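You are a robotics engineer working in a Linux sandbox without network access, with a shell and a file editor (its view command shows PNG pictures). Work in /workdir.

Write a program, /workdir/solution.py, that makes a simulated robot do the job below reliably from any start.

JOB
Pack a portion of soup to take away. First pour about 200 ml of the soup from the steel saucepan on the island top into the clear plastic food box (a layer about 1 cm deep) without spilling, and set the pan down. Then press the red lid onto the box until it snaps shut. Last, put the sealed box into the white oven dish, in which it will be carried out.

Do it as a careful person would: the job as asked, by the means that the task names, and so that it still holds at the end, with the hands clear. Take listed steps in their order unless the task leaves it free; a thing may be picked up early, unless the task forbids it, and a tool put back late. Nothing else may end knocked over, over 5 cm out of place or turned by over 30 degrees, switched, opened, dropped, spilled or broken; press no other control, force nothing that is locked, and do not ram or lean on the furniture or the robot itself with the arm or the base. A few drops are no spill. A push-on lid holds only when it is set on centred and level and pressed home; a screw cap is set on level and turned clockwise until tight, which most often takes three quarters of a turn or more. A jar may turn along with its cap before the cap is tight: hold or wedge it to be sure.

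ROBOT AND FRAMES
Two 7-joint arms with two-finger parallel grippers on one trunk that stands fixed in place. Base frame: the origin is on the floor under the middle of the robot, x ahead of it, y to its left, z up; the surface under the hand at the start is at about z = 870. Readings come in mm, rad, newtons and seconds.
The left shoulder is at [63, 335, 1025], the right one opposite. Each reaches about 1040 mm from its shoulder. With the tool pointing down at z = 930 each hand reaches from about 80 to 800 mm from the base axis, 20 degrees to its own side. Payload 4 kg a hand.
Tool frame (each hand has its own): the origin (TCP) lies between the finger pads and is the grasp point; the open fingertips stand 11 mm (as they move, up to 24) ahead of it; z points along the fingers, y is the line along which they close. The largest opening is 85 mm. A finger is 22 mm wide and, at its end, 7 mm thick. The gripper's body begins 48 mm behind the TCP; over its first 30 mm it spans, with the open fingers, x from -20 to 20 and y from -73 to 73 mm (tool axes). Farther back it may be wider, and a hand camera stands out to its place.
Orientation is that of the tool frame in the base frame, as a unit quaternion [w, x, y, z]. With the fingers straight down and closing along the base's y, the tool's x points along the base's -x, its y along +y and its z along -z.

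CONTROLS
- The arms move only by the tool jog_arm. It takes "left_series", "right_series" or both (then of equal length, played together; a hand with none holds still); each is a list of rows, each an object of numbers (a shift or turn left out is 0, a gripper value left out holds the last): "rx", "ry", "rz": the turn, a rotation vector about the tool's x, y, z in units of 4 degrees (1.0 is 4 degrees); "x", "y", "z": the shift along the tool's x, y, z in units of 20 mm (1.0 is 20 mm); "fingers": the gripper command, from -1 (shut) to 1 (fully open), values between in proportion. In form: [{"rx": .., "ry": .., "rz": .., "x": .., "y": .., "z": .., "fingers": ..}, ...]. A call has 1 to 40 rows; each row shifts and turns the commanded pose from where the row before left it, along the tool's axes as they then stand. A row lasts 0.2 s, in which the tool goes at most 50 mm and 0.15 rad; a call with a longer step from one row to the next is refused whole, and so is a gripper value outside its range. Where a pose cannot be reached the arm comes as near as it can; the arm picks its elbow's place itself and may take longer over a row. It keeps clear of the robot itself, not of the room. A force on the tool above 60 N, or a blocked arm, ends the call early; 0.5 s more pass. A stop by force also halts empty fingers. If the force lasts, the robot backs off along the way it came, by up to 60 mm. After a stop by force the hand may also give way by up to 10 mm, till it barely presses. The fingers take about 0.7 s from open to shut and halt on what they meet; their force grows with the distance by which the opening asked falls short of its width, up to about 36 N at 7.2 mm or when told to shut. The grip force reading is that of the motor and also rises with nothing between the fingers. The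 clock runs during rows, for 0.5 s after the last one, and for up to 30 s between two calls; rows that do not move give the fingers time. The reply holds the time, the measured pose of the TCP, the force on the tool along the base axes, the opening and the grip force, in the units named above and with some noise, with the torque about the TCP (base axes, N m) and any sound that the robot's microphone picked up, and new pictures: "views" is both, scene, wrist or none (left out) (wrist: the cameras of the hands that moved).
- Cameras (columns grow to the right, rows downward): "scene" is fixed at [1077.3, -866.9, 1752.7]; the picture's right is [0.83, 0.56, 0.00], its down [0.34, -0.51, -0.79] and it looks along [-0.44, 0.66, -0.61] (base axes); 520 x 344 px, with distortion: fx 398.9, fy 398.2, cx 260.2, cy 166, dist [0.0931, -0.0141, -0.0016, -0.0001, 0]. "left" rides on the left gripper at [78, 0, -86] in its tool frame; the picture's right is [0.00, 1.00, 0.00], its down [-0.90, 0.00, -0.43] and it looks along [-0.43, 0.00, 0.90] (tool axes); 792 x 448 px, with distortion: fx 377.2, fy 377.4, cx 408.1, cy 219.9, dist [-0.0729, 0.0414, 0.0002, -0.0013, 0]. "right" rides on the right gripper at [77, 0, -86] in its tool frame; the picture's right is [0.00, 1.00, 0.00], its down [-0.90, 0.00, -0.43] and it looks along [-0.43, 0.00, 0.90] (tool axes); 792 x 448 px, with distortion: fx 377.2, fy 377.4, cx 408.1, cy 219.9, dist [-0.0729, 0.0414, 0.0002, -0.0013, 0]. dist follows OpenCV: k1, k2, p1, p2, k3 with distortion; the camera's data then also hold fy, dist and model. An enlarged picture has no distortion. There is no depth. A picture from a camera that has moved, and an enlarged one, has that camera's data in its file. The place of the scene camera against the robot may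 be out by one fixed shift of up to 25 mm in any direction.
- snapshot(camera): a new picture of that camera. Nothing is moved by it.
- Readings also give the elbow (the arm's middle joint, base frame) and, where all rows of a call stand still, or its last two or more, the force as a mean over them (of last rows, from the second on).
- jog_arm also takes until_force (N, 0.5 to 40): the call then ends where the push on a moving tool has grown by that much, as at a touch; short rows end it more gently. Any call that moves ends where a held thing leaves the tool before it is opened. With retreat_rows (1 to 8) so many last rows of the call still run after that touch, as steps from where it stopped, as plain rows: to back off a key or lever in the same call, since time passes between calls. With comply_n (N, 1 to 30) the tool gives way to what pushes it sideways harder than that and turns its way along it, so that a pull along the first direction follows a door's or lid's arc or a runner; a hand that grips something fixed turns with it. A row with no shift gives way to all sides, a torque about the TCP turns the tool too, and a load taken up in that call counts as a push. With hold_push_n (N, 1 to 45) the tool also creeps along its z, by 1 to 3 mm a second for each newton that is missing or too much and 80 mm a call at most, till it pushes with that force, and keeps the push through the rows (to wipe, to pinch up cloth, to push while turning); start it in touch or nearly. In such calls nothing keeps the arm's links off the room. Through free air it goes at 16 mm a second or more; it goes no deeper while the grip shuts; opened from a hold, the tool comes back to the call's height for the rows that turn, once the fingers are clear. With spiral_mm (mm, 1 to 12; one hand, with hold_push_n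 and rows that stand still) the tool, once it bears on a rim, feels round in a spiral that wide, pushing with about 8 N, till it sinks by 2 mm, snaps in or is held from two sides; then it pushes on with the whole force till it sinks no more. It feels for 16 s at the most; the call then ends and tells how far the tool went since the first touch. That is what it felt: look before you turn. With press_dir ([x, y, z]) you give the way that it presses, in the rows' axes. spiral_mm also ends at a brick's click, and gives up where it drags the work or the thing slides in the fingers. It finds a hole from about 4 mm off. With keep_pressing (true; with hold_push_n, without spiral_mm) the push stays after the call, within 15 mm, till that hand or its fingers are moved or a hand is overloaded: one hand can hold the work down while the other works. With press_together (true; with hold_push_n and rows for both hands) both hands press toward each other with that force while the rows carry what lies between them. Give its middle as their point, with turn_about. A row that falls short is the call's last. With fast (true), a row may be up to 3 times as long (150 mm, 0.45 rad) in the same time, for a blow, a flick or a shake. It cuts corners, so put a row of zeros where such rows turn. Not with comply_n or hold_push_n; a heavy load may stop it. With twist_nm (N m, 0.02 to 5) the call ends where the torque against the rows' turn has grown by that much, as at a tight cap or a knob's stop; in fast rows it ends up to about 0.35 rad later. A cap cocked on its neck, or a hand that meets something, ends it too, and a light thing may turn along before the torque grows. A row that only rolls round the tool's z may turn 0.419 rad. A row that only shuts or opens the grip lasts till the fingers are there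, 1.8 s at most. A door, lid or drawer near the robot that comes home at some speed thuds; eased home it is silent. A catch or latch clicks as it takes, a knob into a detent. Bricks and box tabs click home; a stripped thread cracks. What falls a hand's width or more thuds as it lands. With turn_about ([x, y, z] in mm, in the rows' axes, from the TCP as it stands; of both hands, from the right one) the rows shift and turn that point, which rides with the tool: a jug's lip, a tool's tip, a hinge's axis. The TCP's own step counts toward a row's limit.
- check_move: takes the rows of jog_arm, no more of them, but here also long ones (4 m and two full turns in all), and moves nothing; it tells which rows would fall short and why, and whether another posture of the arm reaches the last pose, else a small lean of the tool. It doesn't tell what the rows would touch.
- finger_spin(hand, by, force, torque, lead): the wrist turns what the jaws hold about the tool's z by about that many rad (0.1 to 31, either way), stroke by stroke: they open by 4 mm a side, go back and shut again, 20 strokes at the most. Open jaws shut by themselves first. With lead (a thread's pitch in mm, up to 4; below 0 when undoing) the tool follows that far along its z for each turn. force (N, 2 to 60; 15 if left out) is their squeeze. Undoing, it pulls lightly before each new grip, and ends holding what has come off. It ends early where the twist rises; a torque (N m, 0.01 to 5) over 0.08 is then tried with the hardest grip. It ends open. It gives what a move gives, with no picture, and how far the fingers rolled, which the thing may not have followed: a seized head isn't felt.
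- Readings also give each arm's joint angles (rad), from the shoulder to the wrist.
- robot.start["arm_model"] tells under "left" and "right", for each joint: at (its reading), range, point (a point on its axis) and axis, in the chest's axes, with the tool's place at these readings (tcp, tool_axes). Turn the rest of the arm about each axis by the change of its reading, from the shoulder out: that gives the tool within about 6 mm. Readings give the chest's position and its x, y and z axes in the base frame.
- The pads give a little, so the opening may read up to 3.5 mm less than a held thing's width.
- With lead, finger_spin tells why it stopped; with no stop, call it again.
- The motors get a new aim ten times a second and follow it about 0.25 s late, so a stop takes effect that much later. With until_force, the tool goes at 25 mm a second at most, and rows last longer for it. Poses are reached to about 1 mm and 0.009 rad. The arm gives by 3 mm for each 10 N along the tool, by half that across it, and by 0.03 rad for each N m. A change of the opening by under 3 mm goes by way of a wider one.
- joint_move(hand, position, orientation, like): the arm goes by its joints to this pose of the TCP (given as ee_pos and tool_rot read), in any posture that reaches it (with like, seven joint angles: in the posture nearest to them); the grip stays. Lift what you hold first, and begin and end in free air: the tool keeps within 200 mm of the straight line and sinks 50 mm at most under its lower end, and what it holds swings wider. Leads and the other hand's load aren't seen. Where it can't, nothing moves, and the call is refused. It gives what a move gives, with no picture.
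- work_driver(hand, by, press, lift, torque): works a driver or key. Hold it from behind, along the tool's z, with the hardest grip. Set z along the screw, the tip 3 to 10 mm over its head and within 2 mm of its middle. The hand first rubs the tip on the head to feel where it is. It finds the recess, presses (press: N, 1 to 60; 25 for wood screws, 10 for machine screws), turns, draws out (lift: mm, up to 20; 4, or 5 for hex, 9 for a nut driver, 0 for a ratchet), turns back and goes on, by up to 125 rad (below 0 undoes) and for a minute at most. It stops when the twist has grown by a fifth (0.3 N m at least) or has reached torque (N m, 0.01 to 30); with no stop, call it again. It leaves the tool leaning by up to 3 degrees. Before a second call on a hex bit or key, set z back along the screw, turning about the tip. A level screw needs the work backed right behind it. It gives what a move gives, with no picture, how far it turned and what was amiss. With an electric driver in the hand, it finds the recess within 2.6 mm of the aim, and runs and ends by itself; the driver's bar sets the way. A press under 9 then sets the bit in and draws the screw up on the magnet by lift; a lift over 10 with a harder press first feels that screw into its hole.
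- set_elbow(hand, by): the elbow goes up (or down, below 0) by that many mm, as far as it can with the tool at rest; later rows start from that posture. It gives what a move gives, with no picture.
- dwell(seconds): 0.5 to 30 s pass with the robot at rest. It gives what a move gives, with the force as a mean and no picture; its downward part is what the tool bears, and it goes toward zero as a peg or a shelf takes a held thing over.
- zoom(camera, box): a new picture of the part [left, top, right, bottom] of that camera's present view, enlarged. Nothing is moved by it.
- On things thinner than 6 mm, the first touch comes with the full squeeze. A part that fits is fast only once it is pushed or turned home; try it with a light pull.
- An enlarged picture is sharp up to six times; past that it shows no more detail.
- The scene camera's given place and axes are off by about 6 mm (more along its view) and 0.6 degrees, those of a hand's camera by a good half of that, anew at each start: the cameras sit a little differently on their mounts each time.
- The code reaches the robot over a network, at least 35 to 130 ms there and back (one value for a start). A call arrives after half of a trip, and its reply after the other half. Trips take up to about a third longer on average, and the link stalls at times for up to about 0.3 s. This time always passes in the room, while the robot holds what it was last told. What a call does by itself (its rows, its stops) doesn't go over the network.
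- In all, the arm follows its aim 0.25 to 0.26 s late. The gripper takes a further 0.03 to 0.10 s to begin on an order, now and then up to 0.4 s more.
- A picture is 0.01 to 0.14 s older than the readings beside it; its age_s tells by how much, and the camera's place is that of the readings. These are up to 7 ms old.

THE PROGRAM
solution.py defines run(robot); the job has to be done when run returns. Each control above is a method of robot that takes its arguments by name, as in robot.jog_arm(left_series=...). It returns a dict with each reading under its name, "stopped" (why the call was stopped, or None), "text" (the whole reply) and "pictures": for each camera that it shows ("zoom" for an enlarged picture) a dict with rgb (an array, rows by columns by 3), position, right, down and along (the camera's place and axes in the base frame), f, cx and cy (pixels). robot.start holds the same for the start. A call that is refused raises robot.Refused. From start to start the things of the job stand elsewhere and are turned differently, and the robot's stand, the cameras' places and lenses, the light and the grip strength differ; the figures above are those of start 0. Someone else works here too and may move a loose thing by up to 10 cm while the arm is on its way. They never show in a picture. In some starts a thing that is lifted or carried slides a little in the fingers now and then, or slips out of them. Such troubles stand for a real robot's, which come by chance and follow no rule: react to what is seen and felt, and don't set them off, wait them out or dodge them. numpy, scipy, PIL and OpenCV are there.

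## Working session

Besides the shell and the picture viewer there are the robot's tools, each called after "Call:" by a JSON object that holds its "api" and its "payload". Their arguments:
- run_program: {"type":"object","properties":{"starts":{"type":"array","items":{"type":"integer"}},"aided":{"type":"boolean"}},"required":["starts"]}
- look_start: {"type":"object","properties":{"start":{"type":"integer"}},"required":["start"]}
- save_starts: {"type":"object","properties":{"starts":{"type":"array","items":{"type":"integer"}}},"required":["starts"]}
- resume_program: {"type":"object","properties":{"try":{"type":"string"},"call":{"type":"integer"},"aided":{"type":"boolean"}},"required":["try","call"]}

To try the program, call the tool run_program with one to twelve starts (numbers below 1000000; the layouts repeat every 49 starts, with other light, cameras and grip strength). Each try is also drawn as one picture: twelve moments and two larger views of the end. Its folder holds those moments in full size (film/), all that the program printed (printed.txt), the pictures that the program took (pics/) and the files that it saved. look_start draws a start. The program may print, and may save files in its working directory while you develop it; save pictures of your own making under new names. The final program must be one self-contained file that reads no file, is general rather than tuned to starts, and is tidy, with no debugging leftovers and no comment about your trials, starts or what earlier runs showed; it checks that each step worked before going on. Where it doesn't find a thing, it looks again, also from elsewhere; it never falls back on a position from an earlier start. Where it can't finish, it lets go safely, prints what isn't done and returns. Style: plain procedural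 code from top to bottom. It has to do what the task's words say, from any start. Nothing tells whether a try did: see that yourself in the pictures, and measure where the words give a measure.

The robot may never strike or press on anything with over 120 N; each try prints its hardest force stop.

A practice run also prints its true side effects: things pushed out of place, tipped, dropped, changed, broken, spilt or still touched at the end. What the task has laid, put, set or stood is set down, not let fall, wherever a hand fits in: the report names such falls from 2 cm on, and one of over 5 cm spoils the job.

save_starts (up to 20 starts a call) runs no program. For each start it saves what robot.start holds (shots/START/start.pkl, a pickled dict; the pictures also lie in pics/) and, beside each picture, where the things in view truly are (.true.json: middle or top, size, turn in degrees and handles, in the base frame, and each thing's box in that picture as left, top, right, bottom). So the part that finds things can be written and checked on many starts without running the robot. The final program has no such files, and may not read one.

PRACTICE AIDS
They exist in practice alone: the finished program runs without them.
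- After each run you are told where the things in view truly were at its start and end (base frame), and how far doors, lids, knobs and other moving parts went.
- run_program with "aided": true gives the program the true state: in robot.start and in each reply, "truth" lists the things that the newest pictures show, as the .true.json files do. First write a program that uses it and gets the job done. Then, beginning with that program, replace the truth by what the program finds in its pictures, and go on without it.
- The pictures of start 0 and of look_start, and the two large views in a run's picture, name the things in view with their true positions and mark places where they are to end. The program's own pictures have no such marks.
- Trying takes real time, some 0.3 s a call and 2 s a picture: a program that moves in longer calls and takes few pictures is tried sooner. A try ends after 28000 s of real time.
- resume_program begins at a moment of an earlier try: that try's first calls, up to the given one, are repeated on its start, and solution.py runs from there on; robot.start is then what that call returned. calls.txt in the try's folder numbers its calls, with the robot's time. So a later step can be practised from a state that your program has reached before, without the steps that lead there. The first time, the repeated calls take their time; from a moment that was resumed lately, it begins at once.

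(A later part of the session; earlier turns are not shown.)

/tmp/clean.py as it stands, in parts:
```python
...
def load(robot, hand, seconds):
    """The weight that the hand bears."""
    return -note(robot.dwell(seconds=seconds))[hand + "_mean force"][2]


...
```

Call:
{"api": "run_program", "payload": {"starts": [21,12,25,45], "aided": true}}

```text
start 21: the program ran to its end; ended at 486 s after 233 calls; force stops 0; side effects: none; picture: runs/048_start21/film.png
truly, at the start (base frame, mm): saucepan middle [570.0, -653.0, 919.0], turned -154.0 degrees; food box middle [741.0, -214.0, 900.0], turned -180.0 degrees; oven dish middle [726.0, 125.0, 900.0], turned 83.0 degrees; lid middle [440.0, 270.0, 883.0], turned 180.0 degrees
truly, at the end (base frame, mm): saucepan middle [570.0, -647.0, 919.0], turned -152.0 degrees; food box middle [691.0, 91.0, 933.0], turned 91.0 degrees; oven dish middle [726.0, 125.0, 900.0], turned 83.0 degrees
4 896.4]
392s   view right az 0 station (65, 580) cost 0.15
400s   view left az 0 station (80, 400) cost 0.00
400s     cand lid s 0.55 q 0.51 [714.2 113.  889.5]
400s     cand lid s 0.51 q 0.47 [727.2 152.3 891.5]
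400s     cand lid s 0.49 q 0.47 [712.9  50.8 871.8]
400s     cand lid s 0.68 q 0.58 [707.5  94.9 943.4]
400s     cand lid s 0.55 q 0.49 [709.9 139.2 938.5]
409s   view right az 0 station (65, 580) cost 0.15
414s   view right az 0 station (80, 400) cost 0.00
414s     cand lid s 0.52 q 0.27 [ 641.8 -610.5  893.5]
414s     cand lid s 0.52 q 0.30 [ 638.7 -600.1  889.2]
414s     cand lid s 0.52 q 0.31 [ 651.9 -596.   885.8]
414s     cand lid s 0.39 q 0.23 [ 662.3 -586.   931.7]
414s     cand lid s 0.39 q 0.29 [ 641.6 -599.6  898.2]
414s     cand lid s 0.38 q 0.20 [ 630.5 -621.4  931.8]
422s   view left az 0 station (65, 580) cost 0.15
428s   view left az 0 station (80, 400) cost 0.00
428s     cand lid s 0.53 q 0.50 [705.3  61.  879.6]
428s     cand lid s 0.47 q 0.40 [735.  154.4 877.4]
428s     cand lid s 0.46 q 0.37 [692.2 114.5 867.9]
428s     cand lid s 0.64 q 0.51 [702.5  85.5 926.3]
428s     cand lid s 0.51 q 0.41 [720.1 139.1 921.9]
437s   view right az 0 station (65, 580) cost 0.15
445s   view left az 0 station (80, 400) cost 0.00
445s     cand lid s 0.53 q 0.50 [714.6 115.7 888.1]
445s     cand lid s 0.52 q 0.47 [702.9  63.  866.6]
445s     cand lid s 0.50 q 0.48 [727.3 150.9 892. ]
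445s     cand lid s 0.68 q 0.59 [707.8  95.2 941.7]
445s     cand lid s 0.56 q 0.50 [710.1 136.5 936.2]
449s   view left az 0 station (65, 580) cost 0.15
454s   view left az 0 station (80, 400) cost 0.00
454s     cand lid s 0.54 q 0.48 [727.3 155.  891.6]
454s     cand lid s 0.53 q 0.45 [709.6 104.9 860.4]
454s     cand lid s 0.47 q 0.49 [710.9  40.6 877. ]
454s     cand lid s 0.65 q 0.52 [704.7  93.1 913.2]
454s     cand lid s 0.55 q 0.47 [726.4 153.9 896.8]
462s   view right az 0 station (65, 580) cost 0.15
466s   view right az 0 station (80, 400) cost 0.00
466s     cand lid s 0.53 q 0.28 [ 646.9 -613.1  893.1]
466s     cand lid s 0.52 q 0.30 [ 656.3 -599.8  891.5]
466s     cand lid s 0.39 q 0.22 [ 660.3 -584.   931.5]
466s     cand lid s 0.39 q 0.28 [ 653.1 -607.4  909.6]
466s     cand lid s 0.36 q 0.23 [ 655.  -609.9  933.4]
474s   view left az 0 station (65, 580) cost 0.15
479s refused right it found no way there; nothing moved
482s   view right az 30 station (50, 580) cost 0.34
Not done: putting the box into the dish (the lid was not found).
cpu 25.389727685

start 12: the program ran to its end; ended at 380 s after 170 calls; force stops 0; side effects: none; picture: runs/048_start12/film.png
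truly, at the start (base frame, mm): saucepan middle [493.0, -374.0, 919.0], turned -109.0 degrees; food box middle [498.0, 86.0, 900.0], turned 102.0 degrees; oven dish middle [866.0, -76.0, 900.0], turned -154.0 degrees; lid middle [390.0, 320.0, 883.0], turned 180.0 degrees
truly, at the end (base frame, mm): saucepan middle [549.0, -372.0, 919.0], turned -68.0 degrees; food box middle [872.0, -83.0, 906.0], turned -155.0 degrees; oven dish middle [866.0, -76.0, 900.0], turned -154.0 degrees
77.3 870. ] 26 #24 err [ 0.8 -1.8  0. ] rot [ 0.   0.  -0.3]
266s arrange box [0. 0.] twist 60
266s slide lid left grasp 3
278s     measured lid q 0.83
278s   measure lid #25 err [ 0.2 -0.7  0.1] rot [ 0.7  0.2 -0.3]
284s pinch at -1.1
291s slid w 12.0 F [1.3, -0.6, 3.1] None
297s   view left az 0 station (80, 400) cost 0.00
297s     cand lid s 0.62 q 0.60 [474.   50.8 877. ]
297s     cand lid s 0.61 q 0.57 [433.6  62.7 877. ]
297s     cand lid s 0.53 q 0.47 [452.2  53.4 902.4]
297s     cand lid s 0.87 q 0.84 [446.2  61.8 922.2]
297s found lid [446.2  61.8 922.2] 164 #26 err [-0.3  0.1 -0.3] rot [ 0.1 -0.6  0.5]
307s   view right az 0 station (65, 400) cost 0.15
307s     cand dish s 0.85 q 0.32 [867.6 -77.9 870. ]
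307s     cand dish s 0.66 q 0.15 [844.4 -89.1 870. ]
307s     cand dish s 0.51 q 0.11 [ 810.1 -105.4  870. ]
307s found dish [867.6 -77.9 870. ] 26 #27 err [ 0.6 -2.4  0. ] rot [ 0.   0.  -0.4]
307s pack plan left goal [ 0. -2.] -0 [-0.4  0.6 -0.2  1.5 -0.8  1.6  0.6]
316s     measured lid q 0.83
316s   measure lid #28 err [-0.1 -3.5 -1.4] rot [-0.4  0.1  0.8]
318s     measured lid q 0.75
318s   measure lid #29 err [-2.1 -4.  -1.5] rot [ 0.1 -0.5  2.2]
330s clamped 20.7
334s     held lid q 0.74
334s    hold lid change [ 3.8 -1.7  1.6] [-1.4 -0.7  1. ] #30 err [-0.1  0.2 -0.5] rot [-1.3 -0.6  1.2]
334s box weight 3.81 w 20.1 [0.33, -0.07, -0.01] sag [-1.4 -0.7  1. ]
344s     held lid q 0.78
344s    hold lid change [-0.1 -0.4 -0.3] [0.2 0.1 0. ] #31 err [-0.8 -0.5 -0.2] rot [0.  0.7 0.8]
344s carried True None w 20.1
354s box touched at 0.0 stopped in row 40 (left hand): the force on the tool changed by as much as was asked; the commanded pose now lies on the row's line, as far along as the tool got
358s hand on rim
362s released F [0.9, -4.7, 2.3] None
374s   view right az 0 station (65, 400) cost 0.15
374s     cand lid s 0.62 q 0.55 [877.1 -85.7 884.7]
374s     cand lid s 0.61 q 0.56 [917.9 -67.2 882.3]
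374s     cand lid s 0.58 q 0.51 [896.4 -81.7 901.6]
374s     cand lid s 0.89 q 0.82 [875.3 -82.7 925.4]
374s found lid [875.3 -82.7 925.4] 24 #32 err [ 3.1 -1.2 -3.1] rot [-0.1  0.4 -0.5]
376s   view right az 0 station (65, 400) cost 0.15
376s     cand dish s 0.85 q 0.39 [867.7 -77.3 870. ]
376s     cand dish s 0.71 q 0.22 [844.6 -88.  870. ]
376s     cand dish s 0.50 q 0.21 [916.4 -54.1 870. ]
376s found dish [867.7 -77.3 870. ] 26 #33 err [ 1.  -1.9  0. ] rot [ 0.   0.  -0.4]
376s in dish [ 4.5 -8.2 55.4] [-0.1  0.4 -1.1]
cpu 15.176887648000001

start 25: the program ran to its end; ended at 383 s after 167 calls; force stops 0; side effects: none; picture: runs/048_start25/film.png
truly, at the start (base frame, mm): saucepan middle [551.0, -659.0, 919.0], turned 12.0 degrees; food box middle [548.0, -239.0, 900.0], turned -80.0 degrees; oven dish middle [850.0, -28.0, 900.0], turned 10.0 degrees; lid middle [440.0, 220.0, 883.0], turned 180.0 degrees
truly, at the end (base frame, mm): saucepan middle [439.0, -602.0, 919.0], turned 113.0 degrees; food box middle [884.0, -27.0, 906.0], turned -81.0 degrees; oven dish middle [850.0, -28.0, 900.0], turned 10.0 degrees
ound dish [847.6 -29.6 870. ] 10 #24 err [-2.6 -1.2  0. ] rot [0. 0. 0.]
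272s arrange box [0. 0.] twist -60
272s slide lid right grasp 1
280s     measured lid q 0.84
280s   measure lid #25 err [-0.3 -1.9  3.9] rot [-0.8 -1.5  0. ]
287s pinch at -3.9
294s slid w 11.7 F [-1.0, 0.2, 0.8] None
300s   view right az 0 station (80, 400) cost 0.00
300s     cand lid s 0.64 q 0.57 [ 535.7 -264.2  880.7]
300s     cand lid s 0.64 q 0.58 [ 568.8 -236.2  879.6]
300s     cand lid s 0.53 q 0.44 [ 562.4 -248.9  892.8]
300s     cand lid s 0.92 q 0.83 [ 543.2 -252.1  926. ]
300s found lid [ 543.2 -252.1  926. ] 40 #26 err [-0.5 -2.4  5.5] rot [ 0.6 -0.1  0.2]
304s   view right az 0 station (65, 400) cost 0.15
304s     cand dish s 0.88 q 0.36 [848.5 -29.  870. ]
304s     cand dish s 0.70 q 0.23 [824.1 -33.3 870. ]
304s     cand dish s 0.59 q 0.23 [877.7 -23.8 870. ]
304s found dish [848.5 -29.  870. ] 10 #27 err [-1.7 -0.8  0. ] rot [ 0.  0. -0.]
304s pack plan left goal [30.  0.] 90 [ 0.6  0.3 -0.4  2.  -0.5 -0.3 -1. ]
318s     measured lid q 0.83
318s   measure lid #28 err [ 1.4 -5.2 -2.4] rot [-0.2 -1.6  2.1]
320s     measured lid q 0.77
320s   measure lid #29 err [ 0.7 -5.3 -1.3] rot [ 0.4 -0.9  2.3]
327s clamped 20.5
332s     held lid q 0.74
332s    hold lid change [ 3.7 -2.   0.9] [-0.9 -0.4  0.7] #30 err [ 3.  -1.  -0.8] rot [-0.6 -0.5  1.2]
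332s box weight 3.69 w 20.5 [0.23, 0.22, -0.02] sag [-0.9 -0.4  0.7]
340s     held lid q 0.66
340s    hold lid change [ 0.8 -1.9 -0.9] [ 0.2 -0.4  0.2] #31 err [ 3.5 -2.1 -0.5] rot [-0.2 -0.   0.8]
340s carried True None w 20.5
352s box touched at -1.5 stopped in row 3 (left hand): the force on the tool changed by as much as was asked; the commanded pose now lies on the row's line, as far along as the tool got
359s released F [4.8, 0.8, 6.2] None
376s   view right az 0 station (65, 400) cost 0.15
376s     cand lid s 0.56 q 0.47 [917.9   7.2 875.2]
376s     cand lid s 0.55 q 0.50 [911.6  -6.9 888.3]
376s     cand lid s 0.54 q 0.40 [928.2 -32.5 881.5]
376s     cand lid s 0.85 q 0.84 [884.6 -29.1 932.9]
376s found lid [884.6 -29.1 932.9] 99 #32 err [-2.1 -0.3  6.4] rot [0.  0.1 0. ]
378s   view right az 0 station (65, 400) cost 0.15
378s     cand dish s 0.91 q 0.32 [848.2 -31.1 870. ]
378s     cand dish s 0.77 q 0.25 [826.1 -34.8 870. ]
378s     cand dish s 0.48 q 0.23 [944.6 -12.6 870. ]
378s found dish [848.2 -31.1 870. ] 9 #33 err [-2.3 -2.8  0. ] rot [ 0.   0.  -0.8]
378s in dish [36.2 -3.8 62.9] [-0.   0.1 89.8]
cpu 13.552456699

start 45: the program ran to its end; ended at 409 s after 185 calls; force stops 0; side effects: none; picture: runs/048_start45/film.png
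truly, at the start (base frame, mm): saucepan middle [693.0, -512.0, 919.0], turned -68.0 degrees; food box middle [625.0, 194.0, 900.0], turned -37.0 degrees; oven dish middle [969.0, 60.0, 900.0], turned 34.0 degrees; lid middle [340.0, 270.0, 883.0], turned 180.0 degrees
truly, at the end (base frame, mm): saucepan middle [599.0, -478.0, 919.0], turned -141.0 degrees; food box middle [955.0, 38.0, 906.0], turned 33.0 degrees; oven dish middle [969.0, 60.0, 900.0], turned 34.0 degrees
304s   measure box #29 err [ 1.9 -1.   0. ] rot [0.  0.  0.2]
308s     held lid q 0.82
308s    hold lid change [-0.9 -1.3  2.8] [-2.   5.4  0.1] #30 err [-3.7  2.4  2.7] rot [ 2.4 10.   0.5]
315s lid height 55.2 tcp 960.8
330s HEARD snap
330s press from 959.1
333s pressed to 958.7 F [-2.8, -1.5, 14.3]
341s   view right az 0 station (80, 400) cost 0.00
341s     cand lid s 0.63 q 0.56 [548.5 -49.3 878.9]
341s     cand lid s 0.63 q 0.56 [513.9 -25.1 879.5]
341s     cand lid s 0.55 q 0.43 [530.  -47.  900.9]
341s     cand lid s 0.90 q 0.81 [524.  -41.7 925.3]
341s found lid [524.  -41.7 925.3] 145 #31 err [ 0.2 -0.2  2.8] rot [ 0.4  0.1 -0.2]
350s   view left az 0 station (65, 400) cost 0.15
350s     cand dish s 0.88 q 0.31 [975.3  63.1 870. ]
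350s     cand dish s 0.69 q 0.17 [951.4  47.  870. ]
350s     cand dish s 0.61 q 0.04 [940.1  62.3 870. ]
350s found dish [975.3  63.1 870. ] 34 #32 err [ 7. -1.  0.] rot [0.  0.  0.1]
350s pack plan left goal [-30.  -2.] 0 [-0.1  1.2 -0.8  0.4 -0.3  1.9  0.1]
356s     measured lid q 0.82
356s   measure lid #33 err [1.9 2.6 2.3] rot [ 0.1 -1.2  2.2]
358s     measured lid q 0.75
358s   measure lid #34 err [2.2 1.9 3.1] rot [ 0.3 -0.8  2. ]
365s clamped 20.6
370s     held lid q 0.70
370s    hold lid change [ 3.4 -1.2  4.8] [-1.5  0.2  0.8] #35 err [3.2 1.6 3.5] rot [-1.4  0.2  0.9]
370s box weight 3.73 w 20.6 [0.26, -0.19, 0.01] sag [-1.5  0.2  0.8]
377s     held lid q 0.73
377s    hold lid change [-0.1  0.3  0.6] [0.2 0.1 0. ] #36 err [2.5 1.4 4.5] rot [0.4 0.3 0.9]
377s carried True None w 20.6
388s box touched at 5.5 stopped in row 39 (left hand): the force on the tool changed by as much as was asked; the commanded pose now lies on the row's line, as far along as the tool got
392s hand on rim
396s released F [1.5, -2.9, 2.5] None
402s   view left az 0 station (65, 400) cost 0.15
402s     cand lid s 0.59 q 0.57 [1000.    43.6  888.1]
402s     cand lid s 0.58 q 0.55 [958.6  16.8 890. ]
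402s     cand lid s 0.54 q 0.51 [984.8  45.5 883.4]
402s     cand lid s 0.86 q 0.86 [955.2  36.5 936.1]
402s found lid [955.2  36.5 936.1] 34 #37 err [-0.2 -0.5  7.6] rot [ 0.2 -0.2 -0.3]
405s   view left az 0 station (65, 400) cost 0.15
405s     cand dish s 0.91 q 0.34 [974.9  63.3 870. ]
405s     cand dish s 0.72 q 0.19 [951.3  47.4 870. ]
405s     cand dish s 0.48 q 0.17 [967.7  12.6 870. ]
405s found dish [974.9  63.3 870. ] 34 #38 err [ 6.7 -0.6  0. ] rot [ 0.  0. -0.]
405s in dish [-31.4 -11.2  66.1] [ 0.2 -0.2 -0.3]
cpu 16.630348377
```

```bash
cd /workdir; grep -v "cand " runs/048_start21/printed.txt | cut -c1-190 | head -150
```

```text
16s   view right az 0 station (80, 400) cost 0.00
16s found pan [ 647.8 -612.   870. ] 28 #2 err [ 4.9  2.8 -0.5] rot [0.  0.  1.6]
25s   view right az 0 station (80, 400) cost 0.00
25s found box [ 740.4 -210.5  870. ] 0 #4 err [-0.6  3.5  0. ] rot [0.  0.  0.3]
33s   view left az 0 station (80, 400) cost 0.00
33s found lid [444.  273.8 873.8] 0 #6 err [ 3.4  3.8 -0.9] rot [0.5 0.7 0.4]
42s   view left az 0 station (65, 400) cost 0.15
46s   view left az 0 station (80, 400) cost 0.00
46s found dish [729.4 128.5 870. ] 83 #9 err [ 3.9 -2.9  0. ] rot [0.  0.  0.3]
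46s draw box [-120.    0.]
46s slide box right grasp 3
59s     measured box q 0.33
59s   measure box #10 err [-5.  -1.3  0. ] rot [0.  0.  0.5]
66s pinch at -10.4
73s slid w 8.4 F [-0.6, -0.9, 2.6] None
82s   view right az 0 station (80, 400) cost 0.00
82s found pan [ 647.1 -611.5  870. ] 28 #11 err [ 4.4  3.5 -0.5] rot [0.  0.  1.6]
86s   view right az 0 station (80, 400) cost 0.00
86s found box [ 613.8 -210.7  870. ] 0 #12 err [-1.2  4.3  0. ] rot [0.  0.  0.4]
86s plan right heading 88 pan yaw 28 swivel 0 [-0.6  0.6  0.5  1.2 -0.8  1.4  1.6]
86s scene mark [26.1 -2.9]
94s     measured pan q 0.61
94s   measure pan #14 err [ 0.8  4.6 -0.5] rot [0.  0.  1.3]
96s     measured pan q 0.60
96s   measure pan #15 err [ 1.4  3.3 -0.5] rot [0.  0.  0.8]
100s pan touched at -0.1
110s   pan w 0.0 g 18.6 of 16.7 F [-0.6, 0.1, 0.4] stopped in row 15 (right hand): the held thing left the tool; the commanded pose is now the measured one
117s   view right az 30 station (80, 400) cost 0.04
117s found pan [ 664.4 -597.   870. ] 26 #16 err [ 1.8  6.4 -0.5] rot [0.  0.  0.5]
121s   view right az 30 station (80, 400) cost 0.04
121s found box [ 611.8 -212.2  870. ] 0 #17 err [-3.2  2.8  0. ] rot [0.  0.  0.3]
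121s plan right heading 86 pan yaw 26 swivel 0 [-0.5  0.6  0.7  1.2 -0.9  1.5  1.6]
121s scene mark [28.2 -1.1]
127s     measured pan q 0.60
127s   measure pan #19 err [ 0.9  6.1 -0.5] rot [0.  0.  1.9]
128s     measured pan q 0.60
128s   measure pan #20 err [ 1.5  5.5 -0.5] rot [0.  0.  1.6]
133s pan touched at -0.1
143s   pan w 20.3 g 14.2 of 16.2 F [0.5, 0.4, -11.8] None
146s   pan w 20.3 g 14.1 of 16.2 F [-0.4, 0.1, -11.1] None
146s scene box [0.1 0. ]
154s   pan w 22.4 g 13.7 of 16.2 F [0.0, -0.5, -13.3] None
154s scene box None
154s #23 err [ 2.9 -1.3 11.1] rot [-0.4 -4.8 -0.3] clearance 81
166s    tilt 35.0 poured 0.10 w 23.1 g 13.4
169s    tilt 37.0 poured 0.76 w 23.1 g 14.2
171s    tilt 38.5 poured 0.94 w 23.1 g 14.2
173s    tilt 39.8 poured 1.22 w 23.1 g 14.0
175s    tilt 40.7 poured 1.57 w 23.1 g 13.6
177s    tilt 41.1 poured 1.65 w 23.1 g 13.9
179s    tilt 41.5 poured 1.77 w 23.1 g 13.2
181s    tilt 41.9 poured 2.03 w 23.1 g 14.0
185s   pan w 23.1 g 14.9 of 16.2 F [1.6, -1.2, -9.9] None
190s dosed 2.00 #24 err [ 1.1 -4.2 19.1] rot [ 0.3 -7.2 -1.4] clearance 72
197s   pan w 21.3 g 18.0 of 16.2 F [0.0, -0.6, -9.1] None
197s     held pan q 0.35
197s    hold pan change [ -7.1   0.5 -38.9] [-0.  11.4  0.2] #25 err [ -2.6  -7.1 -17.8] rot [ 1.6  3.7 -2.7]
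209s pan low, load 10.1; down 933.7 [1.1, 1.0, -3.9]
221s   view left az 0 station (80, 400) cost 0.00
221s found lid [443.8 273.6 873.8] 0 #26 err [ 3.2  3.6 -0.9] rot [0.8 1.4 0.2]
228s   view right az 0 station (80, 400) cost 0.00
228s found box [ 614.3 -210.6  870. ] 0 #27 err [-0.7  4.4  0. ] rot [0.  0.  0.4]
228s lid plan right [ 1.   0.7 -0.3  0.8  0.5  1.4 -1.2]
235s     measured lid q 0.72
235s   measure lid #28 err [-1.6 -4.8 -3.1] rot [ 0.4 -0.7  0.1]
237s     measured lid q 0.74
237s   measure lid #29 err [-2.4 -4.2 -3.9] rot [ 0.5 -0.5 -0.1]
243s pinch at 3.4
257s   view left az 0 station (45, 460) cost 0.00
257s     measured box q 0.33
257s   measure box #30 err [-4.4 -3.4  0. ] rot [0. 0. 1.]
260s     held lid q 0.83
260s    hold lid change [-0.6  1.3 -2.3] [1.4 0.6 0.3] #31 err [-3.9  1.3  2.7] rot [5.9 4.9 0.4]
268s lid height 53.1 tcp 962.0
285s press from 959.0
289s HEARD snap
289s pressed to 957.4 F [-4.7, -1.5, 14.9]
295s   view right az 0 station (80, 400) cost 0.00
295s found lid [ 626.9 -218.7  916. ] 2 #32 err [ 1.1  5.3 -4.5] rot [0.3 1.1 0. ]
304s   view left az 0 station (80, 400) cost 0.00
304s found dish [729.5 129.2 870. ] 83 #33 err [ 4.6 -3.   0. ] rot [0.  0.  0.1]
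304s pack plan right goal [-0. -2.] -0 [-0.8  1.2 -1.3  0.8 -0.   1.6 -0. ]
316s     measured lid q 0.82
316s   measure lid #34 err [ 0.2 -8.5  1.8] rot [ 0.   0.6 -0.3]
318s     measured lid q 0.73
318s   measure lid #35 err [ 1.6 -8.8  0.6] rot [-0.6  0.6 -1.7]
325s clamped 20.0
330s     held lid q 0.60
330s    hold lid change [  1.4   1.2 -11.3] [10.7  1.4 -1.2] #36 err [6.1 4.8 4.2] rot [11.   1.3 -1.6]
330s box weight 3.79 w 19.2 [-0.38, 0.05, -0.02] sag [10.7  1.4 -1.2]
340s HEARD pop
342s     held lid q 0.55
342s    hold lid change [  3.4   3.  -15.5] [12.9 -1.5 -0.9] #37 err [ 8.3 -5.2 41.9] rot [13.  -1.7 -2.1]
342s carried True None w 16.7
345s box touched at 73.6 stopped in row 3 (right hand): the force on the tool changed by as much as was asked; the commanded pose now lies on the row's line, as far along as the tool got
364s   view left az 0 station (80, 400) cost 0.00
374s   view right az 0 station (80, 400) cost 0.00
383s   view left az 0 station (80, 400) cost 0.00
392s   view right az 0 station (65, 580) cost 0.15
400s   view left az 0 station (80, 400) cost 0.00
409s   view right az 0 station (65, 580) cost 0.15
414s   view right az 0 station (80, 400) cost 0.00
422s   view left az 0 station (65, 580) cost 0.15
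428s   view left az 0 station (80, 400) cost 0.00
437s   view right az 0 station (65, 580) cost 0.15
445s   view left az 0 station (80, 400) cost 0.00
449s   view left az 0 station (65, 580) cost 0.15
454s   view left az 0 station (80, 400) cost 0.00
462s   view right az 0 station (65, 580) cost 0.15
466s   view right az 0 station (80, 400) cost 0.00
474s   view left az 0 station (65, 580) cost 0.15
479s refused right it found no way there; nothing moved
482s   view right az 30 station (50, 580) cost 0.34
Not done: putting the box into the dish (the lid was not found).
cpu 25.389727685
```

View /workdir/runs/048_start21/film.png

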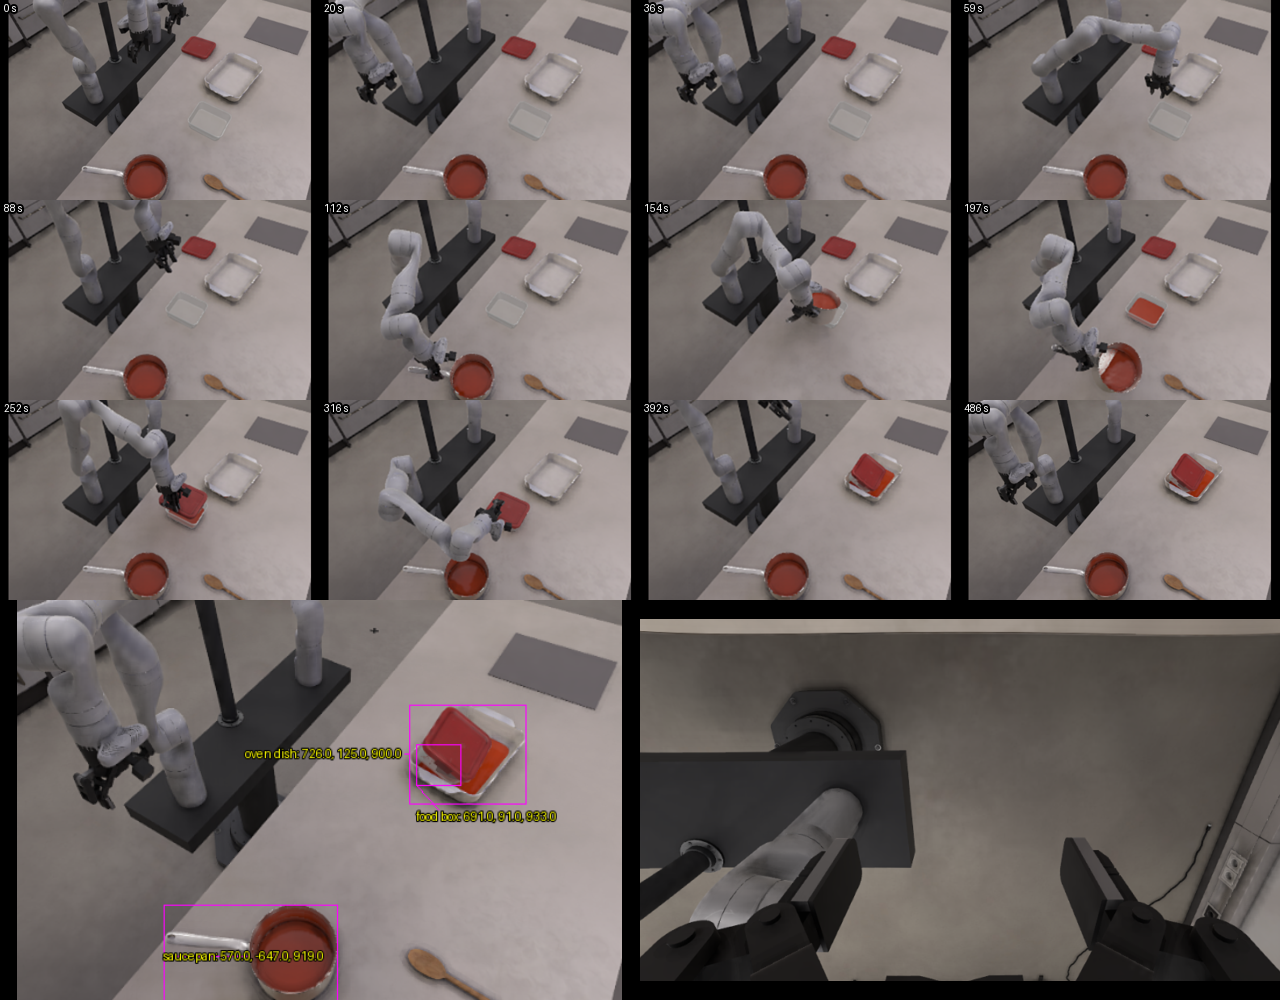

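```bash
cd /workdir; cat v12.py; cat logs.py; python3 - <<'E'
import pickle,numpy as np
from PIL import Image
ims=[]
for r,ks in (('048_start21',(35,36,37)),('048_start12',(29,30,31))):
    row=[]
    for k in ks:
        d=pickle.load(open(f'runs/{r}/log{k:03d}.pkl','rb'))
        h=d['camera']
        print(r,k,d['tag'],h,d['now'][h+'_ee_pos'],d['now'][h+'_tool_rot'],d['now'][h+'_finger_force'],d['now'][h+'_gripper_width'])
        for n in ('lid','food box'):
            t=d['truth'][n]; print('   ',n,n in d['seen'],{a:t[a] for a in t if a in('centre','yaw','tilt','size')})
        row.append(d['pic']['rgb'])
    ims.append(np.hstack(row))
Image.fromarray(np.vstack(ims)).resize((1782,672)).save('view/a.png')
E
```

```text
exec(open('vdev.py').read())
ims=[]
L=logs('hold lid','0[34]*','hand')
pickle.dump(L,open('/tmp/HL.pkl','wb'))
def draw(im,v,t,c):
    P=lid_silhouette(place(inv(t),v['eye']))[:,0]
    for q_ in (v['projection']@t@np.c_[P,np.ones(len(P))].T).T:
        if q_[2]>5: cv2.circle(im,tuple(np.int32(q_[:2]/q_[2])),3,c,-1)
for d in L:
    NOW.update(d['now']); h=d['camera']; T=tool_pose(h); v=straighten(d['pic']); g=T@d['guess']; t=truth(d,'lid',g)
    p,q=fit(v,'lid',g,[3, 1, 1.5, 4, 2, 1], shift(0, 76, 10))
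    p0,q0=fit(v,'lid',g,[3, 1, 1.5, .7, .7, 1], shift(0, 76, 10))
    print(d['f'],'cam',place(inv(g),v['eye']),'tilt',d['truth']['lid']['tilt'],f'q {q:.2f}',rotation_between(g,p),f'narrow {q0:.2f}',rotation_between(g,p0),'true',(inv(g)@t)[:3,3],'w',opening(h),'T',round(norm(NOW[h+'_torque']),2))
    if d['f'] in('044s21-059','044s12-035','044s4-031','044s16-033'):
        im=v['image'].astype(np.uint8).copy(); draw(im,v,p,(255,255,0)); draw(im,v,t,(0,255,0)); ims.append(im)
cv2.imwrite('view/m.png',np.vstack([np.hstack(ims[:2]),np.hstack(ims[2:4])])[...,::-1])
import pickle,glob
def logs(tag,runs='*',cam=None):
    out=[]
    for f in sorted(glob.glob(f'/workdir/runs/{runs}/log*.pkl')):
        if f.split('/')[-2]<'036': continue
        d=pickle.load(open(f,'rb'))
        if d['tag'].startswith(tag) and (cam is None or (d['camera']=='scene')==(cam=='scene')): d['f']=f.split('runs/')[1].replace('_start','s').replace('/log','-')[:-4]; out.append(d)
    return out
048_start21 35 measure lid right [627.1, -333.2, 996.5] [-0.522, 0.853, 0.012, -0.007] 0.1 44.7
    lid True {'centre': [626.0, -224.0, 929.0], 'size': [185.0, 165.0, 17.0], 'yaw': -178.0, 'tilt': 0}
    food box True {'centre': [626.0, -224.0, 900.0], 'size': [177.0, 157.0, 61.0], 'yaw': -178.0, 'tilt': 0}
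048_start21 36 hold lid right [623.3, -295.0, 965.6] [-0.521, 0.854, 0.004, -0.003] 23.2 19.2
    lid True {'centre': [627.0, -204.0, 944.0], 'size': [185.0, 165.0, 17.0], 'yaw': -179.0, 'tilt': 11}
    food box True {'centre': [627.0, -209.0, 915.0], 'size': [177.0, 157.0, 61.0], 'yaw': -179.0, 'tilt': 11}
048_start21 37 hold lid right [644.5, 136.6, 1044.1] [0.408, -0.531, 0.599, -0.439] 22.9 16.7
    lid True {'centre': [725.0, 125.0, 986.0], 'size': [185.0, 165.0, 17.0], 'yaw': 84.0, 'tilt': 41}
    food box True {'centre': [701.0, 128.0, 959.0], 'size': [177.0, 157.0, 61.0], 'yaw': 85.0, 'tilt': 45}
048_start12 29 measure lid left [478.3, 173.7, 994.0] [0.521, 0.842, -0.122, -0.074] 0.1 45.1
    lid True {'centre': [446.0, 62.0, 931.0], 'size': [185.0, 165.0, 17.0], 'yaw': 163.0, 'tilt': 0}
    food box True {'centre': [446.0, 61.0, 900.0], 'size': [177.0, 157.0, 61.0], 'yaw': 163.0, 'tilt': 0}
048_start12 30 hold lid left [463.1, 135.4, 964.9] [0.517, 0.847, -0.109, -0.068] 20.8 20.1
    lid True {'centre': [444.0, 48.0, 961.0], 'size': [185.0, 165.0, 17.0], 'yaw': 165.0, 'tilt': 2}
    food box True {'centre': [444.0, 48.0, 930.0], 'size': [177.0, 157.0, 61.0], 'yaw': 165.0, 'tilt': 2}
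048_start12 31 hold lid left [828.0, -0.2, 1049.3] [0.503, 0.837, 0.19, 0.101] 20.9 20.1
    lid True {'centre': [869.0, -79.0, 1043.0], 'size': [185.0, 165.0, 17.0], 'yaw': -155.0, 'tilt': 1}
    food box True {'centre': [868.0, -80.0, 1013.0], 'size': [177.0, 157.0, 61.0], 'yaw': -155.0, 'tilt': 1}
```

View /workdir/view/a.png

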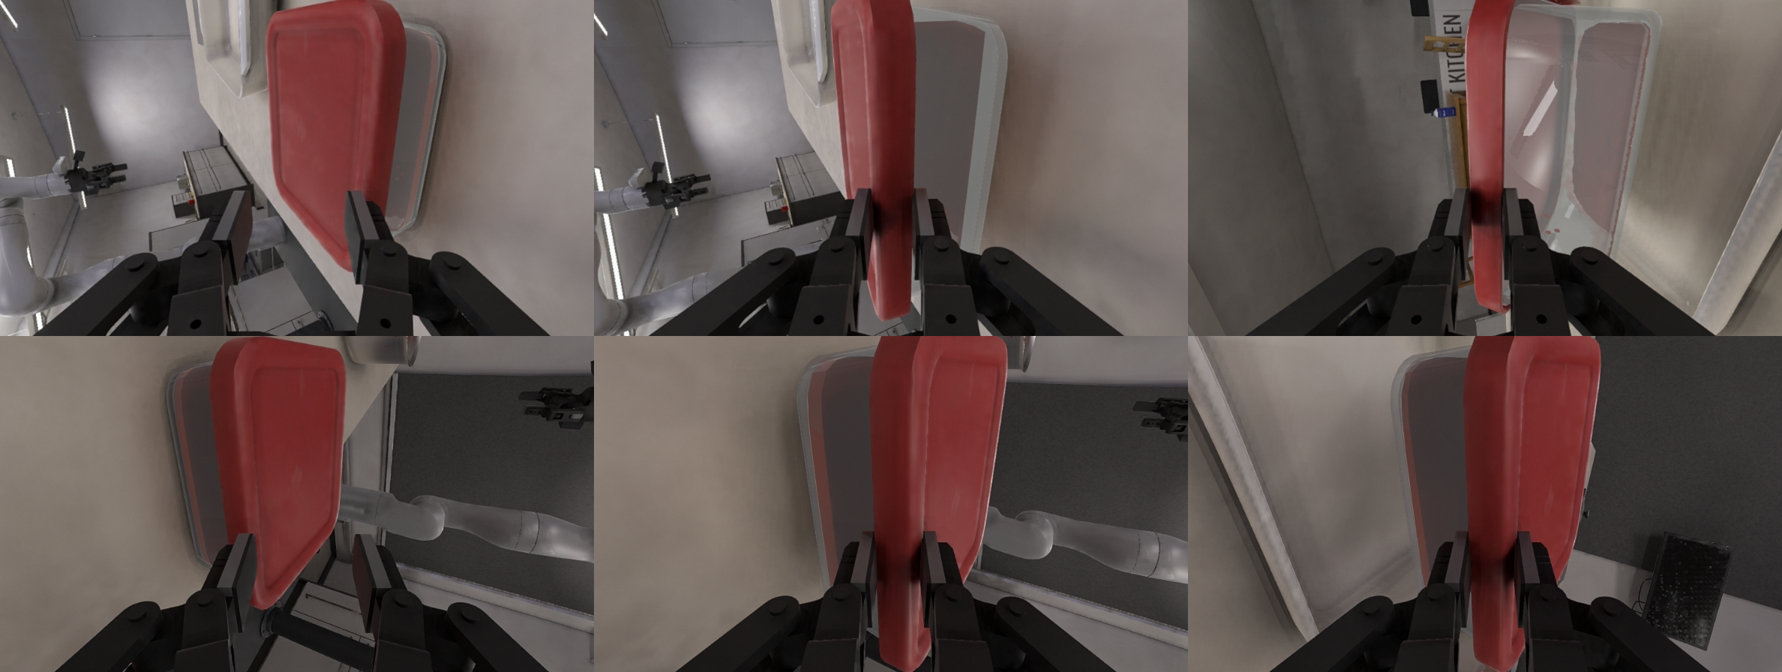

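```bash
cd /workdir; grep -H "box weight\|clamped" runs/*/printed.txt | cut -c1-170 | awk 'NR%1==0' | tail -80
```

```text
runs/036_start7/printed.txt:344s clamped 20.6
runs/036_start7/printed.txt:348s box weight 3.54 w 20.6 [0.33, -0.06, 0.02] sag [0. 0. 0.]
runs/038_start0/printed.txt:337s clamped 20.3
runs/038_start0/printed.txt:342s box weight 3.45 w 20.3 [0.28, -0.08, 0.01] sag [0. 0. 0.]
runs/038_start38/printed.txt:350s clamped 20.1
runs/038_start38/printed.txt:355s box weight 3.36 w 20.1 [0.28, -0.04, 0.01] sag [0. 0. 0.]
runs/038_start8/printed.txt:276s clamped 19.9
runs/038_start8/printed.txt:281s box weight 3.56 w 19.9 [0.23, -0.18, 0.0] sag [0. 0. 0.]
runs/039_start0/printed.txt:366s clamped 20.3
runs/039_start0/printed.txt:371s box weight 3.70 w 20.3 [0.28, -0.16, -0.02] sag [-1.  -0.3  0.8]
runs/039_start2/printed.txt:302s clamped 19.9
runs/039_start2/printed.txt:306s box weight 3.70 w 19.9 [-0.32, -0.02, -0.02] sag [ 0.2  0.2 -0.8]
runs/040_start12/printed.txt:395s clamped 20.2
runs/040_start12/printed.txt:400s box weight 3.83 w 20.2 [0.32, -0.08, 0.01] sag [ 0.9 -0.9  0.7]
runs/040_start3/printed.txt:324s clamped 20.5
runs/040_start3/printed.txt:329s box weight 3.76 w 20.5 [0.29, -0.07, 0.03] sag [-0.1  0.2  0.8]
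runs/040_start4/printed.txt:2137s clamped 20.2
runs/040_start4/printed.txt:2142s box weight 3.85 w 19.6 [-0.39, -0.02, 0.02] sag [10.9  0.1 -0.6]
runs/040_start4/printed.txt:2188s clamped 20.1
runs/040_start4/printed.txt:2193s box weight 3.71 w 20.1 [0.36, 0.03, 0.03] sag [ 0.5 -0.5  1.1]
runs/040_start6/printed.txt:338s clamped 20.6
runs/040_start6/printed.txt:342s box weight 3.68 w 20.6 [0.3, -0.09, 0.01] sag [-0.6 -0.2  0.4]
runs/044_start12/printed.txt:318s clamped 20.4
runs/044_start12/printed.txt:323s box weight 3.50 w 20.4 [0.23, -0.08, -0.01] sag [ 0.1 -0.6  1.1]
runs/044_start16/printed.txt:263s clamped 20.4
runs/044_start16/printed.txt:268s box weight 3.75 w 20.4 [0.33, 0.14, 0.02] sag [-1.6 -0.2  0.9]
runs/044_start21/printed.txt:402s clamped 20.3
runs/044_start21/printed.txt:408s box weight 3.83 w 19.4 [-0.37, 0.04, 0.01] sag [11.2  1.2 -1.1]
runs/044_start21/printed.txt:450s clamped 19.9
runs/044_start21/printed.txt:455s box weight 3.90 w 19.3 [-0.39, 0.03, 0.0] sag [11.   1.6 -1. ]
runs/044_start21/printed.txt:497s clamped 20.5
runs/044_start21/printed.txt:502s box weight 3.81 w 18.9 [-0.41, -0.01, -0.01] sag [11.3  1.2 -0.7]
runs/044_start21/printed.txt:545s clamped 20.0
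runs/044_start21/printed.txt:550s box weight 3.77 w 19.0 [-0.37, 0.02, 0.01] sag [10.8  1.7 -1.8]
runs/044_start21/printed.txt:593s clamped 20.0
runs/044_start21/printed.txt:598s box weight 3.88 w 19.1 [-0.36, 0.08, -0.05] sag [10.7  1.2 -0.8]
runs/044_start21/printed.txt:641s clamped 20.3
runs/044_start21/printed.txt:646s box weight 4.05 w 19.3 [-0.37, 0.0, 0.01] sag [10.7  1.7 -1.5]
runs/044_start21/printed.txt:689s clamped 20.3
runs/044_start21/printed.txt:694s box weight 3.73 w 19.1 [-0.38, 0.06, -0.02] sag [10.6  1.3 -1. ]
runs/044_start21/printed.txt:738s clamped 19.8
runs/044_start21/printed.txt:743s box weight 3.80 w 19.1 [-0.32, 0.06, 0.02] sag [10.9  1.4 -0.9]
runs/044_start21/printed.txt:788s clamped 19.8
runs/044_start21/printed.txt:793s box weight 3.58 w 19.1 [-0.34, 0.06, 0.02] sag [11.2  1.4 -0.9]
runs/044_start4/printed.txt:272s clamped 20.5
runs/044_start4/printed.txt:277s box weight 3.58 w 20.5 [0.28, -0.21, 0.01] sag [-1.3 -0.7  1.1]
runs/048_start12/printed.txt:330s clamped 20.7
runs/048_start12/printed.txt:334s box weight 3.81 w 20.1 [0.33, -0.07, -0.01] sag [-1.4 -0.7  1. ]
runs/048_start21/printed.txt:325s clamped 20.0
runs/048_start21/printed.txt:330s box weight 3.79 w 19.2 [-0.38, 0.05, -0.02] sag [10.7  1.4 -1.2]
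runs/048_start25/printed.txt:327s clamped 20.5
runs/048_start25/printed.txt:332s box weight 3.69 w 20.5 [0.23, 0.22, -0.02] sag [-0.9 -0.4  0.7]
runs/048_start45/printed.txt:365s clamped 20.6
runs/048_start45/printed.txt:370s box weight 3.73 w 20.6 [0.26, -0.19, 0.01] sag [-1.5  0.2  0.8]
```

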